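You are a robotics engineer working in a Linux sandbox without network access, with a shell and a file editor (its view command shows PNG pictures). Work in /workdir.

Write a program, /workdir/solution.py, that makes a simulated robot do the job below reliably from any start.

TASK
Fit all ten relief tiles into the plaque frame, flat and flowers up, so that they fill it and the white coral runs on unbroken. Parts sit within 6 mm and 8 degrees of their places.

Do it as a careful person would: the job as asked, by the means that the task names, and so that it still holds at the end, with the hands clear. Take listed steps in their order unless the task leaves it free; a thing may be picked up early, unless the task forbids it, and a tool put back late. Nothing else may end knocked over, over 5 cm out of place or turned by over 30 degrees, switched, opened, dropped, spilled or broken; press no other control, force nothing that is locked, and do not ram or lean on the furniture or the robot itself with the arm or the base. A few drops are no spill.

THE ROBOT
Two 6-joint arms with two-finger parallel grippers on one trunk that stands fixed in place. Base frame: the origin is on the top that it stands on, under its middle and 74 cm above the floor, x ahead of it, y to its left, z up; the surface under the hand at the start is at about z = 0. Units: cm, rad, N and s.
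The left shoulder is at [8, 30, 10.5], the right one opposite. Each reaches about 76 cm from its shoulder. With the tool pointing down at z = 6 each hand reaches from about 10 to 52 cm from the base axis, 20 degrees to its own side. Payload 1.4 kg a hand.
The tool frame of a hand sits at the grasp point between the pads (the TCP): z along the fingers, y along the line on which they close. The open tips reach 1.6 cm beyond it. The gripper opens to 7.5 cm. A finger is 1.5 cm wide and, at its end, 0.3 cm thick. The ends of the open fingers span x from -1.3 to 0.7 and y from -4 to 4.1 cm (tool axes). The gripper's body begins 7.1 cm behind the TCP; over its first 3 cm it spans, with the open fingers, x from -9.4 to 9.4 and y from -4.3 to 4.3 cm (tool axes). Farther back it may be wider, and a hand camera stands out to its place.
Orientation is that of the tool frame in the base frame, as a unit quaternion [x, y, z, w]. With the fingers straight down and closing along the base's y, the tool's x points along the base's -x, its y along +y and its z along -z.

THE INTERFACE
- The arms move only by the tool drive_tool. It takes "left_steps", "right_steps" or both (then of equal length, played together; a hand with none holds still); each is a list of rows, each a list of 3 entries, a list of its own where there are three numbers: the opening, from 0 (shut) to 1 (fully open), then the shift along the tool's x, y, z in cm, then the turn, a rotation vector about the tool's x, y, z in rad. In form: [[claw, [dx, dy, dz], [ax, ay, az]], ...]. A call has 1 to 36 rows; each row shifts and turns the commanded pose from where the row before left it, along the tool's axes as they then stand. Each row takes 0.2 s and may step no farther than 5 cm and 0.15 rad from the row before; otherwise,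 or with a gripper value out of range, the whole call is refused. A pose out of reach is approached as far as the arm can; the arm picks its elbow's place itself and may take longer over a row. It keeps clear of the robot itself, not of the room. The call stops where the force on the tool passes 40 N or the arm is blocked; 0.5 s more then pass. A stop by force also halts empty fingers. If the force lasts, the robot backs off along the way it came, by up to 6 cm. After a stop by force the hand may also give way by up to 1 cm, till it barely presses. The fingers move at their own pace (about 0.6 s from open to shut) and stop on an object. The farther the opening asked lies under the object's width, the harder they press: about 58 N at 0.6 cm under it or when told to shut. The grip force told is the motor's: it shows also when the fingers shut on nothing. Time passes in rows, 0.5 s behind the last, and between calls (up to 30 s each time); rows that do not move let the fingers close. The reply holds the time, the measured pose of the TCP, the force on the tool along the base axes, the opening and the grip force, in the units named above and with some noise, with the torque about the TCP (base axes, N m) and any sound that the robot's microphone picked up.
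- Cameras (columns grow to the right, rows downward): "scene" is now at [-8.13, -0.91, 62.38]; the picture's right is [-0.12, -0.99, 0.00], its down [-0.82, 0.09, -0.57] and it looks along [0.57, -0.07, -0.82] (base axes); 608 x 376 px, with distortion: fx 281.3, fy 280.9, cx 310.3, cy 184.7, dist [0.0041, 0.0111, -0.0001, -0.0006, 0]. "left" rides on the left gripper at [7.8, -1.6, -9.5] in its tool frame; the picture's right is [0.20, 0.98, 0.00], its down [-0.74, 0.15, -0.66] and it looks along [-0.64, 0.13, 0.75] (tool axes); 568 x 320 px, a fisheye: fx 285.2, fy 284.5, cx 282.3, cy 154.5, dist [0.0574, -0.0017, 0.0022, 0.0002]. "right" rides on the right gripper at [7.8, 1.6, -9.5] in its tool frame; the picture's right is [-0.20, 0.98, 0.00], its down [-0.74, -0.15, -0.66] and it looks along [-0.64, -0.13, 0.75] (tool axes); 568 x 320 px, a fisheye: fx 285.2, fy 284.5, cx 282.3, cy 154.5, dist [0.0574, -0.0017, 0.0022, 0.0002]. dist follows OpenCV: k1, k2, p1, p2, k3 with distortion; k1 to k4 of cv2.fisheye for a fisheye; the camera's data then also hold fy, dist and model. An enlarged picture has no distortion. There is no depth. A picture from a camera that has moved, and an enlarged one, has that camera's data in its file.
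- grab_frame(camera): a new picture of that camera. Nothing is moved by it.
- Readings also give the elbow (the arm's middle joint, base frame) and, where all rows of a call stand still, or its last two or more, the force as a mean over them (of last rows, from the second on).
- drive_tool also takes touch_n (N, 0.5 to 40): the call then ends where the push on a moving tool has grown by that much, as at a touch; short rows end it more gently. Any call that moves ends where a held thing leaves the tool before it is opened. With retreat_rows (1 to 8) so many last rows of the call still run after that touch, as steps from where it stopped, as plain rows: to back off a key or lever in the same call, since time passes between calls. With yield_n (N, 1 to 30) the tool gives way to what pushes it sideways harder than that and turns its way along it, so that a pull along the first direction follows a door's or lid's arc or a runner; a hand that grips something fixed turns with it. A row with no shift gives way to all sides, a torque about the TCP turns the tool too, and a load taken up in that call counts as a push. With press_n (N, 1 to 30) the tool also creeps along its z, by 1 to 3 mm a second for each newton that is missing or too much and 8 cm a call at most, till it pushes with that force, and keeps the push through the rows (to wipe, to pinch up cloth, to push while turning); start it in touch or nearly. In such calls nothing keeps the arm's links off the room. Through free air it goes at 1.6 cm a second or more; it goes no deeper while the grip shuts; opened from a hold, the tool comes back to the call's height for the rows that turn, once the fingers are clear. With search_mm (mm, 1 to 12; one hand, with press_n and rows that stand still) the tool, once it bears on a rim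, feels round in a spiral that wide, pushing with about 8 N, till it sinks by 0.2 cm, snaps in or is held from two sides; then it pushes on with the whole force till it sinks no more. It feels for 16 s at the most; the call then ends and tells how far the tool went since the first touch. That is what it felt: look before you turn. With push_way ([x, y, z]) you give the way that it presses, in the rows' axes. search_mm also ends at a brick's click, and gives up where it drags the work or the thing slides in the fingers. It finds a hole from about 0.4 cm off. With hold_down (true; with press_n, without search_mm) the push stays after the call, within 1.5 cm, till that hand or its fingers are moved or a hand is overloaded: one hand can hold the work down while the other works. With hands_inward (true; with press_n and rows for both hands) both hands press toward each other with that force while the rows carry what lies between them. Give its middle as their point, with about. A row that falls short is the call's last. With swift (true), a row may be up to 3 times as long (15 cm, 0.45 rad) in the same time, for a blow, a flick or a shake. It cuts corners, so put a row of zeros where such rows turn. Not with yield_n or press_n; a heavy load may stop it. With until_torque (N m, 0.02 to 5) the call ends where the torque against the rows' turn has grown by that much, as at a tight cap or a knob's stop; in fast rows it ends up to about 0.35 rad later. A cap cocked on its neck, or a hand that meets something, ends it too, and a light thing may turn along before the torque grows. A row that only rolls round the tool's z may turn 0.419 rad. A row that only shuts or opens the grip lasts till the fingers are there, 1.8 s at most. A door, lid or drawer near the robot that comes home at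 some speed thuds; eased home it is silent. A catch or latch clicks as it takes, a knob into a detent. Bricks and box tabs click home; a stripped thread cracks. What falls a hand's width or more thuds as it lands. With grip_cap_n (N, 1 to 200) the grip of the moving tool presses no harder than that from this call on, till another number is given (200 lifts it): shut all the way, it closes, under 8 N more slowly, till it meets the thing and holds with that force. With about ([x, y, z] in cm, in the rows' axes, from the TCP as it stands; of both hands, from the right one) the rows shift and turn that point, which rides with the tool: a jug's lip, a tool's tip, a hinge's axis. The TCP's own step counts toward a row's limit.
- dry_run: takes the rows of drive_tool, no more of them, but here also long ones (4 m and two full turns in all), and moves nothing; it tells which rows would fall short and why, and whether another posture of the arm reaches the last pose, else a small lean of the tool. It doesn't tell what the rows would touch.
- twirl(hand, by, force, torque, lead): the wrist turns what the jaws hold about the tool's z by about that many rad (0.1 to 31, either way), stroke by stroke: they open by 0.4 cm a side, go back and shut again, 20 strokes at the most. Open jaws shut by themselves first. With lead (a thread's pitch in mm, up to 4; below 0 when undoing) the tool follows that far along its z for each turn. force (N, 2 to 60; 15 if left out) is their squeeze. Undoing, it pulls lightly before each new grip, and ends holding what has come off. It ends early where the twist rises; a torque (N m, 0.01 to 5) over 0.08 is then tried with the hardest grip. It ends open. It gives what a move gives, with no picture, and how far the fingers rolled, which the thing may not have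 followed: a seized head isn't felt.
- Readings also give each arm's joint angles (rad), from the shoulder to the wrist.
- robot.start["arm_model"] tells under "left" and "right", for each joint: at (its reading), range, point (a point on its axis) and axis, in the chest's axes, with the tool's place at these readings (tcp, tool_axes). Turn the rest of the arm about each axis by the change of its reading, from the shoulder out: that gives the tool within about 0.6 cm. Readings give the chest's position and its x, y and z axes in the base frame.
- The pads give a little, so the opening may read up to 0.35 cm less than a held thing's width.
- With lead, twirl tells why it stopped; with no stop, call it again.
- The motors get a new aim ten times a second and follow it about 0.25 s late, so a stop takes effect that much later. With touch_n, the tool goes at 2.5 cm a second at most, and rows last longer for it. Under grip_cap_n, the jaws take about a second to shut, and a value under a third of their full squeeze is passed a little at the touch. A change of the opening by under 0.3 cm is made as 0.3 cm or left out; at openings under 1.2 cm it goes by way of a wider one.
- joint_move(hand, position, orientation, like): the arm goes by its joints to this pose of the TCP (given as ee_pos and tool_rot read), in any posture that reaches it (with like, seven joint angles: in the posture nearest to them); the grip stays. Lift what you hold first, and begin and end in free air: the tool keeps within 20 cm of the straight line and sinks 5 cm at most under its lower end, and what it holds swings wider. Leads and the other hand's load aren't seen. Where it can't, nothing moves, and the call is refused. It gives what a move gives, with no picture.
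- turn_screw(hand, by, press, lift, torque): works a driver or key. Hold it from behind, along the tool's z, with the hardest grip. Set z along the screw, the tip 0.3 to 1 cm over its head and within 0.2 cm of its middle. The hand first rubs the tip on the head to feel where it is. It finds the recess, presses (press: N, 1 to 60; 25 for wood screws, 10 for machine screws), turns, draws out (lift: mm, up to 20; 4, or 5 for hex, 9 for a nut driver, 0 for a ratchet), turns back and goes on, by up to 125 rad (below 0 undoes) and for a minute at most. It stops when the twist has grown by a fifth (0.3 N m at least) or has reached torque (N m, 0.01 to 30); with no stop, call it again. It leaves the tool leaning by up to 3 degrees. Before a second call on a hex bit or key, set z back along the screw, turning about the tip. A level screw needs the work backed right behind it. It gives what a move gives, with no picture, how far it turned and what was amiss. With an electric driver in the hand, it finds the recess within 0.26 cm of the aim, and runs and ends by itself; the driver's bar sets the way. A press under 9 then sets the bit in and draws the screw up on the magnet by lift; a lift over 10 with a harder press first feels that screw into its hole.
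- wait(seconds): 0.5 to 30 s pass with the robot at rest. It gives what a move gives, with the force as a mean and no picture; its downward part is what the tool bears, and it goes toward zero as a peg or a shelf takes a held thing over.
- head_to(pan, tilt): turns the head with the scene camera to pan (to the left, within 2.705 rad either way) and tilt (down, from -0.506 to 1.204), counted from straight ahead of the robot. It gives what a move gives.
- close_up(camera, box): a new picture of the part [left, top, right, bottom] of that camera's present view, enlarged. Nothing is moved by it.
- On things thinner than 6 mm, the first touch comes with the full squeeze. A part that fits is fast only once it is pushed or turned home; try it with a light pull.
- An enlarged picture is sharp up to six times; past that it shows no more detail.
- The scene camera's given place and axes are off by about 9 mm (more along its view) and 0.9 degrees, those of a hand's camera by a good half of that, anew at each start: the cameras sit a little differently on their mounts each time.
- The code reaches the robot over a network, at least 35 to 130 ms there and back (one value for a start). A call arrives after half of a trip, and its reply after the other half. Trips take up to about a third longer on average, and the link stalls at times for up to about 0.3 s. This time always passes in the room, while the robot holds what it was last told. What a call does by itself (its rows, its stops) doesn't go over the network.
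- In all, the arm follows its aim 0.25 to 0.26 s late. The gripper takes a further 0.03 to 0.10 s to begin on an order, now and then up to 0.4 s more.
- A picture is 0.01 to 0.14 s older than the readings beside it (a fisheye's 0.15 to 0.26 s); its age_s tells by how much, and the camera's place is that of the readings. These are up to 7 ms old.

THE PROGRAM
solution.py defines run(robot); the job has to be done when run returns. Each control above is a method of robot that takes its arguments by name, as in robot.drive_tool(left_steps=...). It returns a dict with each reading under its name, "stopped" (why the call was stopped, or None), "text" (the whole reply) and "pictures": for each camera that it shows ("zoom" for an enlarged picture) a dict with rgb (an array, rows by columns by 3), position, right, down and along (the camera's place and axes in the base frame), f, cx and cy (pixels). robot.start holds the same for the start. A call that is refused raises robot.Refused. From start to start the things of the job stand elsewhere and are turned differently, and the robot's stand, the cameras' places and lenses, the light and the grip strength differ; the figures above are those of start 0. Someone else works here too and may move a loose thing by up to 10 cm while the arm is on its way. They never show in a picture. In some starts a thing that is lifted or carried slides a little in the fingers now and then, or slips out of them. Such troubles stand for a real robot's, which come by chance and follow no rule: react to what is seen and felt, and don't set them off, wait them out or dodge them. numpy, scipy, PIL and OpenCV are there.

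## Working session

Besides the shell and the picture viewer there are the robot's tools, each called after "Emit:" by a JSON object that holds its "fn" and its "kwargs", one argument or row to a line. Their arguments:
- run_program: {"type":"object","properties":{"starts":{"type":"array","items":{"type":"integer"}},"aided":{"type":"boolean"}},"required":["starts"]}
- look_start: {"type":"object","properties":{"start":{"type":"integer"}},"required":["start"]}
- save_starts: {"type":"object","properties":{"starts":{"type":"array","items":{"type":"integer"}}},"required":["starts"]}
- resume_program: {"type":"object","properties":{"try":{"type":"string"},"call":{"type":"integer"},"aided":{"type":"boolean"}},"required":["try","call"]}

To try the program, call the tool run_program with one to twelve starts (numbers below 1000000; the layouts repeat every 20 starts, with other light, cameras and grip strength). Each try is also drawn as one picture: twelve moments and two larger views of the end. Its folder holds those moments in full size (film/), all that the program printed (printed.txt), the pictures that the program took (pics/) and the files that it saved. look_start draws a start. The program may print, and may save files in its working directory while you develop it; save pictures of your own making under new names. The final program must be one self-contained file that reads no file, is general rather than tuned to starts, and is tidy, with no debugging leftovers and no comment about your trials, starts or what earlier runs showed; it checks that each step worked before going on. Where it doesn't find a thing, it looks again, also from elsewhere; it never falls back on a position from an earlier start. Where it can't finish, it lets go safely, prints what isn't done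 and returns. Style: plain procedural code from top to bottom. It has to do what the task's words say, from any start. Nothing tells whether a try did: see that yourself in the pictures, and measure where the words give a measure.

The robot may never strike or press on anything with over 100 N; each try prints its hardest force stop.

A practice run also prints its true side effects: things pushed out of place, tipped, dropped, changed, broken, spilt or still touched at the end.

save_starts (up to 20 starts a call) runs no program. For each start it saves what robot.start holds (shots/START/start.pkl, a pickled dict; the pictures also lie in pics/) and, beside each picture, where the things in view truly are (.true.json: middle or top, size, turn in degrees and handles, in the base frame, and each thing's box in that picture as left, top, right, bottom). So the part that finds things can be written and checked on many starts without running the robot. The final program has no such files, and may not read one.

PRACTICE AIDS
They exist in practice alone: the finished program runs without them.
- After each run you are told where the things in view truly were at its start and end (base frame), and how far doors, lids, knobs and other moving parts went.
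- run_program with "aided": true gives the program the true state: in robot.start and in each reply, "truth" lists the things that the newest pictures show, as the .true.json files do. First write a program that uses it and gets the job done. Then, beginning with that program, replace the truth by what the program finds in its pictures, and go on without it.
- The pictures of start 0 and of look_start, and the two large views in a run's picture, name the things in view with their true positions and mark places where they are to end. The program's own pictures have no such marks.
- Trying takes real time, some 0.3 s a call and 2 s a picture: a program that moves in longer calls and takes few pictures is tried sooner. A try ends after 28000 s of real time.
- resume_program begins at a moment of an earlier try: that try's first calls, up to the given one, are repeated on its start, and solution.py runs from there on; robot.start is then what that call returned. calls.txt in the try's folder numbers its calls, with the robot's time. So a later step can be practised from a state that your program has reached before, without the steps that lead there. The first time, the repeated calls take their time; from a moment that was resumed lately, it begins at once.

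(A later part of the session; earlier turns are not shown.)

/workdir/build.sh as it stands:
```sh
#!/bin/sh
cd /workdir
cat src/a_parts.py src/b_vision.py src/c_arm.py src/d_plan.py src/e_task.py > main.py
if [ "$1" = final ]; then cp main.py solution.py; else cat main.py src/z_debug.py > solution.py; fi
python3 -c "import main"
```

```bash
cd /workdir && sed -n 440,560p runs/022_start59/log.txt | cut -c1-210
```

```text
 629.5 c459   held 9 p137 share 0.77/1 moved [ 0.   -0.   -0.    0.04 -0.01  0.02] gap 2.71 28.0 F [2.9, 1.9, 0.1]
 629.5 c459   plaque p137 right 0.56/16 [35.09  6.38  3.09] [-0.02 -1.31  0.6 ] 1:0.81 7:0.54 5:0.59 4:0.68 8:0.99 2:0.61 0:0.69
 629.5 c459     lie 9 off [ 0.68 -0.16  0.11] z 0.78..0.88 entry [ 0.45  0.01 -0.04] clear -0.09 of 0.07
 638.2 c466     steer 6 err [-0.   -0.06 -0.03 -0.04  0.13 -0.18] trail [-0.19  0.16 -0.    0.12  0.02 -0.01]
 638.2 c468   held 9 p138 share 0.80/1 moved [-0.   -0.    0.    0.09 -0.04  0.04] gap 2.71 27.8 F [-0.7, -0.7, -2.0]
 638.2 c468   plaque p138 right 0.56/14 [34.99  6.42  3.06] [-0.31 -1.59  0.8 ] 1:0.73 7:0.67 5:0.61 4:0.66 8:0.98 2:0.70 0:0.72
 638.2 c468     lie 9 off [ 0.44  0.12 -0.14] z 1.34..1.39 entry [ 0.45  0.02 -0.09] clear -0.04 of 0.07
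 642.7 c469     press 0.08
 642.7 c471   held 9 p139 share 0.77/1 moved [ 0.   -0.   -0.01 -0.01 -0.02 -0.02] gap 2.71 28.2 F [0.8, 0.5, 2.7]
 642.7 c471   plaque p139 right 0.55/17 [34.99  6.43  2.98] [-0.34 -1.3   0.82] 1:0.77 7:0.54 5:0.56 4:0.64 8:0.97 2:0.61 0:0.70
 642.7 c471     lie 9 off [ 0.57 -0.19  0.05] z 0.73..0.74 entry [ 0.45  0.02 -0.01] clear -0.14 of 0.06
 646.4 c473     steer 1 err [-0.02 -0.06  0.02 -0.27  0.25 -0.12] trail [-0.17  0.07  0.02 -0.29  0.17 -0.32]
 646.4 c475   held 9 p140 share 0.79/1 moved [-0.    0.    0.    0.01 -0.15 -0.01] gap 2.71 27.7 F [-1.6, -1.7, -2.2]
 646.4 c475   plaque p140 right 0.54/18 [35.03  6.41  3.04] [-0.34 -1.4   0.87] 1:0.71 7:0.57 5:0.61 4:0.63 8:0.97 2:0.70 0:0.69
 646.4 c475     lie 9 off [0.36 0.   0.07] z 1.23..1.29 entry [ 0.45  0.02 -0.01] clear 0.04 of 0.06
 651.1 c476     press 0.15000000000000002
 651.1 c478   held 9 p141 share 0.78/1 moved [-0.   -0.    0.01  0.17  0.01  0.05] gap 2.71 27.5 F [-0.3, 0.5, 2.4]
 651.1 c478   plaque p141 right 0.56/16 [35.05  6.39  2.99] [-0.32 -1.34  0.68] 1:0.78 7:0.57 5:0.58 4:0.67 8:0.98 2:0.65 0:0.69
 651.1 c478     lie 9 off [ 0.46 -0.12 -0.27] z 0.70..0.72 entry [ 0.45  0.02 -0.03] clear -0.08 of 0.06
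 655.7 c479     press 0.22000000000000003
 655.7 c481   held 9 p142 share 0.77/1 moved [ 0.    0.   -0.01 -0.11 -0.26 -0.05] gap 2.71 27.8 F [-2.1, -2.1, 7.8]
 655.7 c481   plaque p142 right 0.56/16 [35.05  6.38  2.86] [-0.41 -1.19  0.77] 1:0.79 7:0.58 5:0.57 4:0.65 8:0.97 2:0.64 0:0.70
 655.7 c481     lie 9 off [ 0.47 -0.12 -0.26] z 0.68..0.74 entry [0.45 0.02 0.  ] clear -0.08 of 0.06
 659.0 c483     steer 1 err [-0.06 -0.02  0.03 -0.22  0.05 -0.03] trail [-0.08  0.11 -0.03 -0.54 -0.22  0.27]
 659.0 c485   held 9 p143 share 0.79/1 moved [-0.   -0.    0.    0.01 -0.03  0.03] gap 2.71 27.6 F [-1.5, -1.1, -1.0]
 659.0 c485   plaque p143 right 0.56/14 [35.05  6.36  3.02] [-0.4  -1.46  0.79] 1:0.76 7:0.63 5:0.61 4:0.66 8:0.92 2:0.69 0:0.69
 659.0 c485     lie 9 off [ 0.4   0.1  -0.02] z 1.11..1.16 entry [0.45 0.02 0.  ] clear -0.02 of 0.06
 663.3 c486     press 0.08
 663.3 c488   held 9 p144 share 0.78/1 moved [-0.   -0.    0.    0.06 -0.13 -0.01] gap 2.71 28.0 F [2.2, 3.3, 6.0]
 663.3 c488   plaque p144 right 0.56/16 [35.04  6.37  2.96] [-0.31 -1.24  0.79] 1:0.78 7:0.60 5:0.58 4:0.67 8:0.98 2:0.63 0:0.69
 663.3 c488     lie 9 off [ 0.6  -0.02  0.03] z 0.71..0.79 entry [0.45 0.02 0.  ] clear 0.04 of 0.06
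 667.8 c489     press 0.15000000000000002
 667.8 c491   held 9 p145 share 0.77/1 moved [-0.01 -0.   -0.    0.04 -0.39 -0.01] gap 2.71 28.1 F [-2.8, -3.4, 6.5]
 667.8 c491   plaque p145 right 0.56/15 [35.02  6.42  2.91] [-0.27 -1.09  0.87] 1:0.78 7:0.58 5:0.58 4:0.65 8:0.97 2:0.64 0:0.71
 667.8 c491     lie 9 off [ 0.56 -0.01 -0.07] z 0.70..0.75 entry [0.45 0.02 0.  ] clear 0.04 of 0.06
 672.1 c492     press 0.22000000000000003
 672.1 c494   held 9 p146 share 0.77/1 moved [-0.01  0.01 -0.01 -0.33 -0.8  -0.06] gap 2.71 27.5 F [-2.3, -2.7, 7.0]
 672.1 c494   plaque p146 right 0.56/15 [34.98  6.44  2.91] [-0.26 -0.98  0.96] 1:0.73 7:0.63 5:0.57 4:0.68 8:0.94 2:0.63 0:0.70
 672.1 c494     lie 9 off [0.53 0.   0.14] z 0.60..0.71 entry [0.45 0.02 0.  ] clear 0.05 of 0.06
 680.4 c501     steer 6 err [ 0.04 -0.08 -0.05  0.11 -0.04 -0.24] trail [-0.18  0.09 -0.2  -0.06 -0.21 -0.08]
 680.4 c503   held 9 p147 share 0.77/1 moved [ 0.   -0.   -0.    0.07 -0.02  0.06] gap 2.71 28.2 F [-2.2, -2.0, -1.8]
 680.4 c503   plaque p147 right 0.55/15 [35.02  6.47  3.02] [-0.29 -1.38  0.9 ] 1:0.73 7:0.64 5:0.60 4:0.67 8:0.97 2:0.68 0:0.70
 680.4 c503     lie 9 off [ 0.41 -0.03  0.24] z 1.23..1.30 entry [0.45 0.02 0.  ] clear 0.02 of 0.06
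 685.0 c504     press 0.08
 685.0 c506   held 9 p148 share 0.77/1 moved [-0.   -0.    0.    0.1  -0.04  0.02] gap 2.71 28.1 F [-0.9, -1.0, 5.5]
 685.0 c506   plaque p148 right 0.56/16 [35.04  6.41  2.95] [-0.33 -0.97  0.87] 1:0.70 7:0.62 5:0.59 4:0.65 8:0.95 2:0.60 0:0.71
 685.0 c506     lie 9 off [ 0.49 -0.19 -0.03] z 0.72..0.73 entry [0.45 0.02 0.  ] clear -0.15 of 0.06
 688.5 c508     steer 1 err [ 0.02 -0.    0.06 -0.06  0.07  0.03] trail [-0.12  0.08 -0.1  -0.45 -0.11 -0.09]
 688.5 c510   held 9 p149 share 0.79/1 moved [-0.01 -0.    0.01  0.06 -0.07  0.04] gap 2.71 27.6 F [-2.4, -3.4, -2.4]
 688.5 c510   plaque p149 right 0.55/17 [35.12  6.34  3.02] [-0.31 -1.26  0.83] 1:0.73 7:0.65 5:0.59 4:0.69 8:0.95 2:0.65 0:0.70
 688.5 c510     lie 9 off [ 0.37 -0.05 -0.03] z 1.18..1.21 entry [0.45 0.02 0.  ] clear -0.02 of 0.06
 693.0 c511     press 0.15000000000000002
 693.0 c513   held 9 p150 share 0.76/1 moved [ 0.    0.   -0.01 -0.13 -0.17 -0.09] gap 2.71 28.1 F [-4.2, -3.0, 1.9]
 693.0 c513   plaque p150 right 0.55/17 [35.18  6.31  2.96] [-0.27 -1.23  0.68] 1:0.72 7:0.53 5:0.55 4:0.65 8:0.95 2:0.60 0:0.70
 693.0 c513     lie 9 off [ 0.53 -0.2   0.02] z 0.64..0.73 entry [0.45 0.02 0.  ] clear -0.16 of 0.06
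 696.6 c515     steer 1 err [ 0.    0.01  0.01  0.2  -0.36  0.01] trail [-0.06  0.04 -0.02 -0.15 -0.56  0.13]
 696.6 c517   held 9 p151 share 0.78/1 moved [-0.01 -0.    0.01  0.17 -0.    0.1 ] gap 2.71 27.8 F [-0.9, -1.7, -1.5]
 696.6 c517   plaque p151 right 0.56/16 [35.18  6.33  3.03] [-0.38 -1.24  0.76] 1:0.73 7:0.63 5:0.58 4:0.69 8:0.93 2:0.67 0:0.71
 696.6 c517     lie 9 off [ 0.48  0.02 -0.22] z 1.22..1.26 entry [0.45 0.02 0.  ] clear 0.05 of 0.06
 701.0 c518     press 0.22000000000000003
 711.8 c522   STOP right stopped in row 5 (right hand): the force on the tool changed by as much as was asked; the  [-0.02 -0.24  3.27 -0.    0.01 -0.  ] [-0.26  0.79  1.15  1.04  0.1  -0.16]
 713.0 c523   STOP right stopped in row 3 (right hand): the force on the tool changed by as much as was asked; the  [ 0.05 -0.29  3.92 -0.    0.   -0.  ] [-0.26  0.79  1.17  1.02  0.1  -0.16]
 716.0 c525 SETDOWN
 716.0 c525 PRINT Tile 9: the tile does not go in.
 717.3 c526 choose 9 ['left', 'right'] 0 cost 1.18 right lean 15 q [-0.26  0.82  0.96  1.26 -0.03 -0.67] None tile [ 50.65 -39.88   3.26  10.2  147.58]
 720.0 c529     refit 9 p152 0.89 [-0.15  0.02 -1.52 -0.63 -0.51 -3.78]
 720.0 c529   sight 9 p152 share 0.89/6 [ 50.5  -39.86   1.74   9.42 143.75] in tips [ 1.78 -1.37  9.21] F [3.9, -1.4, 0.9] 260
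 720.0 c529 choose 9 ['right'] 0 cost 0.97 right lean 15 q [-0.26  0.79  1.07  1.17 -0.04 -0.73] None tile [ 50.5  -39.86   1.74   9.42 143.75]
 722.5 c530     steer 1 err [-0.06  0.05 -0.26  0.34  0.05  0.17] trail [-0.06  0.2  -0.25  0.01  0.09 -0.06]
 722.5 c532     refit 9 p153 0.80 [ 0.07  0.09  0.02  0.41 -0.05  0.07]
 722.5 c532   sight 9 p153 share 0.80/6 [ 50.58 -39.77   1.76   9.8  143.87] in tips [-0.33  0.09  3.81] F [0.0, -0.4, 0.6] 260
 724.3 c533     steer 1 err [ 0.05  0.02 -0.11  0.17 -0.08  0.47] trail [-0.01  0.21 -0.36  0.18  0.01  0.41]
 724.3 c535     refit 9 p154 0.69 [ 0.01 -0.14  0.07 -0.18 -0.03 -0.19]
 730.4 c539   held 9 p155 share 0.67/7 moved [-0.19 -0.03 -0.16  0.02 -0.43 -0.24] gap 2.69 25.0 F [-0.4, 0.0, -2.6]
 730.4 c539 seat 9 right [0.77 0.6  1.35 0.94 0.1  0.45]
 736.5 c542   held 9 p156 share 0.83/1 moved [ 0.03 -0.01 -0.03  0.08  0.34  0.24] gap 2.69 25.1 F [3.8, 3.0, 0.5]
 736.5 c542   plaque p156 right 0.61/8 [35.19  6.27  2.99] [-0.2  -0.9   1.15] 1:0.71 7:0.69 5:0.64 4:0.78 2:0.82 0:0.70
 736.5 c542     lie 9 off [ 0.3   0.09 -1.04] z 5.24..5.38 entry [0.45 0.03 0.  ] clear -0.00 of 0.05
 738.9 c543     steer 1 err [ 0.07 -0.05 -0.05  0.05  0.07  0.02] trail [ 0.    0.22  0.01  0.56 -0.08  0.42]
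 738.9 c545   held 9 p157 share 0.84/1 moved [-0.    0.   -0.   -0.04 -0.06  0.02] gap 2.69 24.9 F [2.8, 2.6, 0.1]
 738.9 c545   plaque p157 right 0.60/9 [35.34  6.13  3.01] [-0.21 -0.81  0.85] 1:0.77 7:0.65 5:0.68 4:0.69 2:0.79 0:0.71
 738.9 c545     lie 9 off [ 0.24 -0.19  0.25] z 3.03..3.05 entry [0.45 0.04 0.  ] clear -0.20 of 0.04
 742.2 c547     steer 2 err [-0.02 -0.03  0.11 -0.02 -0.13 -0.12] trail [-0.01  0.16 -0.1   0.28 -0.14  0.4 ]
 742.2 c549   held 9 p158 share 0.84/1 moved [-0.   -0.    0.01  0.09  0.04  0.03] gap 2.69 24.9 F [-2.4, -1.6, -1.1]
 742.2 c549   plaque p158 right 0.57/14 [35.29  6.18  2.94] [-0.31 -0.55  0.9 ] 1:0.69 7:0.59 5:0.66 4:0.64 2:0.80 0:0.77
 742.2 c549     lie 9 off [0.46 0.09 0.03] z 1.28..1.32 entry [0.45 0.05 0.  ] clear -0.01 of 0.03
 746.8 c550     press 0.08
 746.8 c552   held 9 p159 share 0.85/1 moved [ 0.    0.   -0.01 -0.14 -0.14 -0.02] gap 2.69 24.8 F [0.5, 0.8, -0.5]
 746.8 c552   plaque p159 right 0.57/15 [35.22  6.19  2.95] [-0.34 -0.68  0.84] 1:0.75 7:0.56 5:0.66 4:0.53 2:0.83 0:0.81
 746.8 c552     lie 9 off [0.48 0.11 0.22] z 0.37..0.40 entry [0.45 0.04 0.  ] clear -0.04 of 0.04
 749.5 c553     press 0
 749.5 c555   held 9 p160 share 0.85/1 moved [-0.   -0.01  0.02  0.28  0.15  0.07] gap 2.69 24.5 F [0.4, -0.6, -0.3]
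 749.5 c555   plaque p160 right 0.56/16 [35.07  6.31  2.93] [-0.14 -0.89  1.08] 1:0.73 7:0.56 5:0.68 4:0.64 8:0.91 2:0.82 0:0.86
 749.5 c555     lie 9 off [-0.15  0.23  0.14] z 0.11..0.16 entry [0.45 0.03 0.  ] clear -0.15 of 0.05
 752.4 c556     press 0
 752.4 c558   held 9 p161 share 0.87/1 moved [ 0.    0.01 -0.02 -0.34 -0.17  0.  ] gap 2.69 24.7 F [2.3, -0.3, 1.0]
 752.4 c558   plaque p161 right 0.57/15 [35.03  6.35  2.96] [-0.15 -0.88  1.  ] 1:0.69 7:0.53 5:0.70 4:0.64 8:0.80 2:0.81 0:0.88
 752.4 c558     lie 9 off [-0.13  0.11  0.05] z -0.12..-0.08 entry [0.45 0.01 0.  ] clear -0.04 of 0.07
 755.2 c559     press 0
 755.2 c561   held 9 p162 share 0.82/1 moved [-0.01 -0.    0.01  0.17 -0.07  0.06] gap 2.69 25.4 F [-3.3, -2.4, -1.3]
 755.2 c561   plaque p162 right 0.57/14 [35.05  6.34  2.95] [-0.32 -0.8   0.96] 1:0.71 7:0.59 5:0.70 4:0.69 8:0.95 2:0.85 0:0.87
 755.2 c561     lie 9 off [-0.36  0.14 -0.19] z 0.13..0.19 entry [ 0.45  0.01 -0.02] clear -0.16 of 0.07
 759.5 c565   plaque p163 right 0.65/3 [35.28  6.18  2.96] [ 0.05 -0.72  0.81] 1:0.85 7:0.70 5:0.65 4:0.69 8:0.65 2:0.85 0:0.80 9:0.77
 759.5 c565     lie 9 off [-0.36  0.16 -0.14] z -0.14..-0.12 entry [0.45 0.   0.  ] clear -0.13 of 0.08
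 759.5 c565     lie 9 off [-0.25  0.09 -0.14] z -0.01..0.01 entry [0.45 0.   0.  ] clear -0.01 of 0.08
 759.5 c565   home right 9 p163 share 0.88/1 True
 759.5 c565     lie 9 off [-0.36  0.16 -0.14] z -0.14..-0.12 entry [0.45 0.   0.  ] clear -0.13 of 0.08
 759.5 c565   judge right 9 p163 share 0.88/1 OK
 759.5 c565 SEATED 9 1:[-0.12  0.2  -1.23] 7:[-0.36  0.1   0.08] 5:[-0.32  0.19 -0.38] 4:[-0.09  0.13 -0.16] 8:[0.02 0.14 0.85] 2:[-0.29  0.2   0.8 ] 0:[-0.18  0.22  0.01] 9:[-0.03  0.1  -0.19]
 761.4 c566 choose 6 ['left', 'right'] 0 cost 0.18 right lean 5 q [-0.4   0.2   1.99  0.96 -0.09 -1.78] None tile [ 35.52 -40.07   1.3    0.48  75.19]
 770.6 c570     refit 6 p164 0.96 [-1.5  -0.38 -0.08  0.03  1.08  0.2 ]
 770.6 c570   sight 6 p164 share 0.96/6 [ 34.02 -40.44   1.22   0.79  75.4 ] in tips [-1.21 -1.16  8.21] F [2.9, -1.2, -0.2] 57
 770.6 c570 choose 6 ['right'] 0 cost 0.18 right lean 5 q [-0.43  0.18  2.02  0.97 -0.1  -1.75] None tile [ 34.02 -40.44   1.22   0.79  75.4 ]
 772.8 c571     steer 1 err [ 0.03 -0.03 -0.2  -0.19  0.13  0.59] trail [-0.02  0.   -0.3  -0.41  0.32  0.27]
 772.8 c573     refit 6 p165 0.92 [ 0.04 -0.    0.04  0.06 -0.1   0.12]
 772.8 c573   sight 6 p165 share 0.92/6 [ 34.06 -40.45   1.25   0.67  75.52] in tips [-0.69  0.09  3.64] F [0.5, 1.0, 0.5] 57
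 774.6 c574     steer 1 err [-0.03 -0.02  0.14  0.16 -0.09  0.14] trail [-0.06 -0.02 -0.16 -0.25  0.23  0.41]
 774.6 c576     refit 6 p166 0.87 [ 0.02  0.04 -0.03  0.22  0.18  0.16]
 780.6 c580   held 6 p167 share 0.87/1 moved [ 0.07 -0.02 -0.23  0.13  0.22  0.21] gap 2.69 25.2 F [1.0, -0.5, -1.7]
 780.6 c580 seat 6 right [0.69 0.69 1.22 1.15 0.04 0.55]
 790.0 c584   held 6 p168 share 0.86/1 moved [-0.05 -0.01  0.05  0.18 -0.7   0.23] gap 2.69 25.4 F [-3.9, -2.8, -2.6]
```

```bash
cd /workdir && cat src/e_task.py
```

```text
# ---------------------------------------------------------------- looking over the table

def scene_view(robot, pan):
    for hand in SIDE:
        park(robot, hand)
    robot.head_to(pan=pan, tilt=0.9)
    robot.wait(seconds=0.5)
    return make_view(robot.grab_frame(camera="scene")["pictures"]["scene"])


def zoom_on(robot, wide, points):
    """An enlarged scene picture around some points."""
    pixels = project(wide, points)
    size = np.array(wide["hidden"].shape[::-1])
    half = size / 2 * np.clip(max(np.ptp(pixels, axis=0) / size) * 1.1, 0.14, 1)
    middle = np.clip((pixels.min(0) + pixels.max(0)) / 2, half, size - half)
    return make_view(enlarge(robot, "scene", np.r_[middle - half, middle + half]))


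def look_down(robot, place, steepness):
    """Looks down on a place with the hand that reaches it best; returns that hand and its view."""
    plans = []
    for hand in SIDE:
        for closer in (0, 0.35, 0.7):
            tools = pose(at=place) @ up(9) @ grasps(hand)
            aside = (tools @ mount[hand])[:, :2, 3] - place[:2]
            tools[:, :2, 3] -= steepness * closer * aside
            costs = strain(hand, tools, place[2] + 5) + (HOLDS[:, 1] - 0.2) ** 2
            costs += steepness * (1 - closer) * norm(aside, axis=1) / 10
            plans.append((costs.min(), hand, tools[costs.argmin()]))
    _, hand, goal = min(plans, key=first)
    park(robot, OTHER[hand])
    jaws[hand] = 1.0
    drive(robot, hand, arc(hand, command[hand], goal) + [goal] * 2)
    return hand, look(robot, hand)


def find_frame(robot):
    """Finds the frame with the scene camera; returns an enlarged view of it, with and without its flowers."""
    for pan in (0, 0.3, -0.3):
        wide = scene_view(robot, pan)
        for guess in frame_guesses(wide, (35, 0, RIM_HEIGHT - RIM_ABOVE_FACES), 28):
            view = zoom_on(robot, wide, apply(guess, flat(rectangle(OPENING + 3.5))))
            with suppress(Trouble):
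                return view, follow_plaque(view, "scene", guess)
    raise Trouble("the frame is not to be seen")


def check_seated(robot):
    """Checks the seated tiles with the scene camera, and the doubtful ones again from close by."""
    overview, _ = find_frame(robot)
    for tile in list(seated):
        place = plaque["scene"] @ in_frame(tile, seated[tile])
        if not lies_home(overview, "scene", tile, place)[0]:
            hand, view = look_down(robot, place[:3, 3], 0)
            follow_plaque(view, hand)
            judge(view, hand, tile, plaque[hand] @ in_frame(tile, seated[tile]))


def away_from(place, others):
    return all(norm(place[:2] - other[:2]) > 5 for other in others)


def survey(robot):
    """Finds the tiles that lie about; returns the places of blue things that it is unsure of."""
    shares, unsure = {}, []
    for pan, ahead, span in [(0, 36, 72)] + [(pan, ahead, 28) for pan in (0.7, -0.7, 0) for ahead in (20, 52)]:
        if all(tile in seated or shares.get(tile, 0) > 0.65 for tile in ORDER):
            break
        wide = scene_view(robot, pan)
        section = zoom_on(robot, wide, flat(rectangle((0.7 * span, span))) + (ahead, 65 * pan, 0))
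        for patch in blue_patches(section, plaque["scene"]):
            middle = patch.mean(0)
            if away_from(middle, unsure + [loose[tile][:3, 3] for tile in shares if shares[tile] > 0.65]):
                view = zoom_on(robot, wide, np.r_[patch, [middle - (7, 7, 0), middle + (7, 7, 0)]])
                for share, tile, where in identify(view, pose(at=middle), 6, plaque["scene"]):
                    if share > shares.get(tile, 0.5):
                        if share > 0.65:
                            # From afar, an error in the tile's tilt hardly distorts the coral.
                            learn_coral(view, tile, where)
                        # The scene camera judges distance badly, and too high a guess is the safer one.
                        shares[tile], loose[tile] = share, up(max(LYING - where[2, 3], 0)) @ where
                unsure.append(middle)
    return [place for place in unsure if away_from(place, [loose[tile][:3, 3] for tile in shares])]


def search(robot, tile):
    """Looks for a tile with the scene camera, and then all over the table with the hands' cameras."""
    places = survey(robot) + [np.array([x, y, LYING]) for x in (24, 46) for y in (-48, -24, 0, 24, 48)]
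    if tile not in loose and tile in coral:
        share, where = pick_out(find_frame(robot)[1], tile, plaque["scene"] @ up(2), 16, (-2, 2))
        if share > 0.45:
            loose[tile] = where
    visited = []
    while places and tile not in loose and len(visited) < 25:
        visited.append(places.pop(0))
        hand, view = look_down(robot, visited[-1], 1)
        frame = plaque.get(hand, plaque["scene"])
        for share, found, where in identify(view, pose(at=visited[-1]), 15, frame):
            if share > (0.7 if away_from(where[:3, 3], visited[-1:]) else 0.55):
                loose[found] = where
        known = visited + [where[:3, 3] for where in loose.values()]
        middles = [patch.mean(0) for patch in blue_patches(view, frame)]
        places = [middle for middle in middles if norm(middle - visited[-1]) < 22 and away_from(middle, known)] + places


def free_spots(robot):
    """Even patches of the work surface on which a tile can be set down: (x, y, free radius)."""
    points, radius = even_ground(scene_view(robot, 0))
    spots = []
    while radius.max() > 3.5 and len(spots) < 150:
        best = np.unravel_index(radius.argmax(), radius.shape)
        spots.append((*points[best][:2], radius[best]))
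        radius[norm(points - points[best], axis=-1) < 3.2] = 0
    return spots


# ---------------------------------------------------------------- handling a tile

def at_frame(tile):
    return near_opening(plaque["scene"], loose[tile][:3, 3], 4)


def sight_tile(robot, hand, tile):
    """Finds the tile with the hand camera, also if it has been moved; returns the view."""
    view = look(robot, hand)
    among_others = at_frame(tile) and tile in coral
    share, where = refit(view, tile, loose[tile], not among_others)
    if among_others and share < 0.7:
        share, where = pick_out(follow_plaque(view, hand), tile, loose[tile], 7, (-2.5, 0, 2.5))
    elif share < 0.7:
        for found, name, there in identify(view, pose(at=loose[tile][:3, 3]), 14, plaque.get(hand, plaque["scene"])):
            if name == tile:
                share, where = max((share, where), (found, there), key=first)
                break
        if share < 0.5 and tile in coral:
            share, where = max((share, where), pick_out(view, tile, loose[tile], 7, (-2.5, 0, 2.5)), key=first)
    if share < 0.45:
        del loose[tile]
        raise Trouble("the tile is not where it was seen")
    loose[tile] = where
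    if share > 0.7 and not among_others:
        learn_coral(view, tile, where)
    return view


def sight_held(robot, hand, tile, grip):
    """Finds the held tile in a new picture; returns the view without it and its pose in the tool frame."""
    if not holds_flower(hand):
        raise Trouble("the tile has left the fingers")
    view, tool = look(robot, hand), measured(hand)
    where, share = fit_tile(view, tile, tool @ grip, (0.5, 0.5, 0.5, 0.1, 0.1, 0.1), (0.35, 0.25, 0.15, 0.1))
    random = np.random.default_rng(0)
    for attempt in range(40):
        if share > 0.7 - 0.005 * attempt:
            break
        guess = nudge(tool @ grip, random.normal(0, (0.3, 0.3, 0.3, 0.12, 0.12, 0.15)) * min(attempt / 8, 1.5))
        where, share = max((where, share), fit_tile(view, tile, guess), key=second)
    if share < 0.35:
        raise Trouble("the held tile cannot be made out")
    return covered(view, [slab(tile, where), apply(where, FLOWER)]), inv(tool) @ where


def take_hold(robot, hand, tile, grasp):
    """Comes down on the tile's flower, looking on the way, and pinches it."""
    for _ in range(3):
        before = loose[tile]
        steer(robot, hand, drawn_up(before @ grasp, CLEAR_OF_FLOWER), 0.27)
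        sight_tile(robot, hand, tile)
        if norm(loose[tile][:3, 3] - before[:3, 3]) > 2.5:
            raise Trouble("the tile has been moved")
        if distance(measured(hand), drawn_up(loose[tile] @ grasp, CLEAR_OF_FLOWER), 4) < 0.45:
            break
    for _ in range(3):
        steer(robot, hand, loose[tile] @ grasp, 0.16)
        if difference(measured(hand), loose[tile] @ grasp)[2] < -0.8:
            if not at_frame(tile):
                coral.pop(tile, None)
            raise Trouble("the fingers have met something on the way down")
        share, where = refit(look(robot, hand), tile, loose[tile], not at_frame(tile))
        if share < 0.5 or distance(where, loose[tile], 4) > 1:
            break
        loose[tile] = where
        if distance(measured(hand), where @ grasp, 4) < 0.26:
            break
    set_jaws(robot, hand, 0)
    if not holds_flower(hand):
        raise Trouble("the fingers missed the flower")


def back_off(robot, hand):
    """Opens the fingers a little and rises clear of the flower."""
    set_jaws(robot, hand, RELEASED)
    clear = drawn_up(command[hand], CLEAR_OF_FLOWER)
    drive(robot, hand, line(command[hand], clear) + [clear])


def lay_down(robot, hand, tile, grip, above):
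    """Lowers the held tile from a tool pose above its resting place till it rests, and lets go."""
    drive(robot, hand, line(command[hand], above))
    lower(robot, hand)
    loose[tile] = measured(hand) @ grip
    back_off(robot, hand)


def set_aside(robot, hand, tile, grip, spot):
    """Lays the held tile on a free spot and looks how it lies."""
    move(robot, hand, arc(hand, command[hand], raised(hand, spot @ inv(grip), 6.5)))
    if not holds_flower(hand):
        raise Trouble("the tile has left the fingers")
    lay_down(robot, hand, tile, grip, up(3) @ spot @ inv(grip))
    sight_tile(robot, hand, tile)


def levelled(hand, goal):
    """The reading that belongs to a tool pose seen from here; the frame is level, however the wrist makes it seem."""
    upright = planar((0, 0, heading(plaque[hand])))[:3, :3] @ plaque[hand][:3, :3].T
    change = difference(measured(hand), goal)
    return nudge(measured(hand), np.r_[upright @ change[:3], upright @ change[3:]])


def press_toward(robot, hand, goal, trail, wiggle):
    """Moves a tile that may be in touch across and then down toward a tool pose, circling as it sinks."""
    limit = np.array([0.25, 0.25, 0.15, 0.012, 0.012, 0.012])
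    goal = nudge(goal, trail + np.clip(difference(measured(hand), command[hand]) - trail, -limit, limit))
    level = up(max(command[hand][2, 3] - goal[2, 3], 0)) @ goal
    path = line(command[hand], level)
    if wiggle:
        path += [nudge(goal, np.array([wiggle * np.cos(1.3 * i), wiggle * np.sin(1.3 * i), 0, 0, 0, 0])
                       + max(1 - i / 5, 0) * difference(goal, level)) for i in range(1, 10)]
    move(robot, hand, path + line(path[-1], goal))


def ease_in(robot, hand, tile, grip):
    """Brings the held tile over its place, eases it in and slides it up to its neighbours; returns its offset."""
    frame = plaque.get(hand, up(1) @ plaque["scene"])
    move(robot, hand, arc(hand, command[hand], raised(hand, frame @ in_frame(tile, 0) @ inv(grip), 5.3)))
    hover, trail, pushes, slides = THICKNESS + RIM_ABOVE_FACES + 0.3, np.zeros(6), 0, 0
    for _ in range(30):
        view, grip = sight_held(robot, hand, tile, grip)
        follow_plaque(view, hand)
        offset, heights = lie_in_frame(hand, tile, measured(hand) @ grip)
        entry, _ = best_entry(tile)
        rows, gaps = free_room(tile)
        astray = norm((offset - entry) * (1, 1, 4))
        inside = heights.max() < THICKNESS - 0.25
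        goal = levelled(hand, plaque[hand] @ in_frame(tile, RESTS[tile] if inside else entry) @ inv(grip))
        if strain(hand, goal, plaque[hand][2, 3]) > 2:
            raise Trouble("the place is out of reach with this grasp")
        if inside:
            if slides == 3 or heights.mean() < 0.2 and norm((offset - RESTS[tile]) * (1, 1, 4)) < 0.1:
                return offset
            press_toward(robot, hand, up(0.05) @ goal, trail, 0)
            slides += 1
        elif heights.min() > 3.8 or astray > 0.8 and heights.min() > hover - 0.4:
            steer(robot, hand, up(3) @ goal, 0.3)
        elif heights.min() < hover + 0.4 and (astray < 0.17 or all(gaps - rows @ offset > 0.05)) and pushes % 4 < 3:
            press_toward(robot, hand, up(min(heights.mean() - 0.5, 0.4)) @ goal, trail, 0.08 + 0.07 * (pushes % 4))
            pushes, slides = pushes + 1, 0
        else:
            if heights.min() < hover - 0.4:
                move(robot, hand, line(command[hand], up(hover - heights.min()) @ command[hand]))
            trail = steer(robot, hand, up(hover) @ goal, 0.08)
            pushes += pushes % 4 == 3
    raise Trouble("the tile does not go in")


def seat(robot, hand, tile, grip):
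    """Puts the held tile into its place, lets go and checks that it lies flat there."""
    offset = ease_in(robot, hand, tile, grip)
    back_off(robot, hand)
    seated[tile] = offset
    view = look(robot, hand)
    follow_plaque(view, hand)
    judge(view, hand, tile, plaque[hand] @ in_frame(tile, seated[tile]))
    if tile not in seated:
        raise Trouble("the tile does not lie flat in its place")


def approach(robot, tile):
    """Brings a hand over the tile; returns the hand, its grasp, and a spot if the tile has to be set aside first."""
    spots = []
    cost, hand, grasp, spot = choose(tile, SIDE, spots)
    if cost > 1.6:
        spots = free_spots(robot)
        cost, hand, grasp, spot = choose(tile, SIDE, spots)
    park(robot, OTHER[hand])
    jaws[hand] = OPEN
    for _ in range(3):
        before = loose[tile] @ grasp
        move(robot, hand, arc(hand, command[hand], raised(hand, before, 7.5)))
        view = sight_tile(robot, hand, tile)
        cost, _, grasp, spot = choose(tile, [hand], spots, before)
        if distance(before, loose[tile] @ grasp, 10) < 5.5:
            break
    if 0.6 < joint_angles(hand, loose[tile] @ grasp)[1] < 2.6:
        # Near the end of the arm's reach, a closer look decides on the grasp.
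        steer(robot, hand, drawn_up(loose[tile] @ grasp, CLEAR_OF_FLOWER + 0.5), 0.5)
        view = sight_tile(robot, hand, tile)
        cost, _, grasp, spot = choose(tile, [hand], spots, measured(hand))
    if cost > (7 if spots else 3):
        raise Trouble("the tile lies otherwise than it seemed")
    if at_frame(tile):
        follow_plaque(covered(view, [slab(tile, loose[tile]), apply(loose[tile], FLOWER)]), hand)
        judge(view, hand, tile, loose[tile])
    return hand, grasp, spot


def advance(robot, tile):
    """Takes a tile to its place, or to a spot from which it can be taken there; tells whether it had to be moved."""
    hand, grasp, spot = approach(robot, tile)
    if tile in seated:
        return False
    take_hold(robot, hand, tile, grasp)
    grip, lifted = inv(grasp), drawn_up(command[hand], 2.5, not at_frame(tile))
    del loose[tile]
    try:
        move(robot, hand, line(command[hand], lifted, 0.8) + line(lifted, raised(hand, lifted, 3.8)))
        if spot is None:
            seat(robot, hand, tile, sight_held(robot, hand, tile, grip)[1])
        else:
            set_aside(robot, hand, tile, grip, spot)
    except Trouble:
        if holds_flower(hand):
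            rise(robot, hand)
            drive(robot, hand, arc(hand, command[hand], raised(hand, lifted, 3.8)))
            lay_down(robot, hand, tile, grip, lifted)
        elif jaws[hand] == 0:
            fallen = measured(hand) @ grip
            loose[tile] = pose((0, 0, heading(fallen)), (*fallen[:2, 3], 3))
        raise
    rise(robot, hand)
    return True


def let_go(robot):
    """Lowers what a hand still holds till it rests, opens the hands and lifts them."""
    for hand in SIDE:
        if holds_flower(hand):
            lower(robot, hand)
        if jaws[hand] == 0:
            set_jaws(robot, hand, RELEASED)
        rise(robot, hand)


# ---------------------------------------------------------------- the job

def fit_in(robot, tile):
    """Keeps at one tile till it is seated; tells whether anything may have been moved."""
    moved = False
    failed.clear()
    for _ in range(10):
        try:
            if tile not in loose and tile not in seated:
                search(robot, tile)
            if tile not in loose:
                break
            moved |= advance(robot, tile)
        except Trouble as trouble:
            print(f"Tile {tile}: {trouble}.")
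            failed.extend(command.values())
            let_go(robot)
            moved = True
    return moved


def run(robot):
    for known in (plaque, coral, loose, seated, failed):
        known.clear()
    readings.update(robot.wait(seconds=0.5))
    for hand in SIDE:
        command[hand], jaws[hand], fingertip[hand] = measured(hand), 1.0, FINGERTIP
    try:
        for hand in SIDE:
            calibrate(robot, hand)
        find_frame(robot)
        survey(robot)
        for _ in range(4):
            if not any([fit_in(robot, tile) for tile in ORDER]):
                break
            check_seated(robot)
    except (Trouble, robot.Refused) as trouble:
        print(f"Stopped: {trouble}.")
        for hand in SIDE:
            command[hand] = measured(hand)
    let_go(robot)
    for hand in SIDE:
        park(robot, hand)
    left = [tile for tile in sorted(ORDER) if tile not in seated]
    print(f"Not done: tiles {left} are not in their places." if left else "All ten tiles lie flat in their places.")
```

```bash
cd /workdir && ./build.sh final && wc solution.py && grep -n -E "open\(|pickle|truth|import |debug|start [0-9]" solution.py | cut -c1-160 && cp solution.py final_v1.py && sed -n 1,30p solution.py | cut -c1-160
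```

```text
 1339  8528 64971 solution.py
7:from contextlib import suppress
8:from operator import itemgetter
10:import cv2
11:import numpy as np
12:from numpy.linalg import inv, norm
13:from scipy.optimize import linprog
14:from scipy.spatial.transform import Rotation
"""Fits ten relief tiles into the plaque frame, carrying each by its flower.

The scene camera finds the frame and the tiles. A hand camera guides the grasp and then,
seeing the held tile, the frame and the seated tiles together, guides the tile into its place.
Units are cm, rad and N; a pose is a 4 x 4 matrix in the base frame.
"""
from contextlib import suppress
from operator import itemgetter

import cv2
import numpy as np
from numpy.linalg import inv, norm
from scipy.optimize import linprog
from scipy.spatial.transform import Rotation


class Trouble(Exception):
    """A step did not work out."""


first, second = itemgetter(0), itemgetter(1)


# ---------------------------------------------------------------- geometry

def pose(turn=(0, 0, 0), at=(0, 0, 0)):
    matrix = np.eye(4)
    matrix[:3, :3] = Rotation.from_rotvec(turn).as_matrix()
    matrix[:3, 3] = at
    return matrix
```

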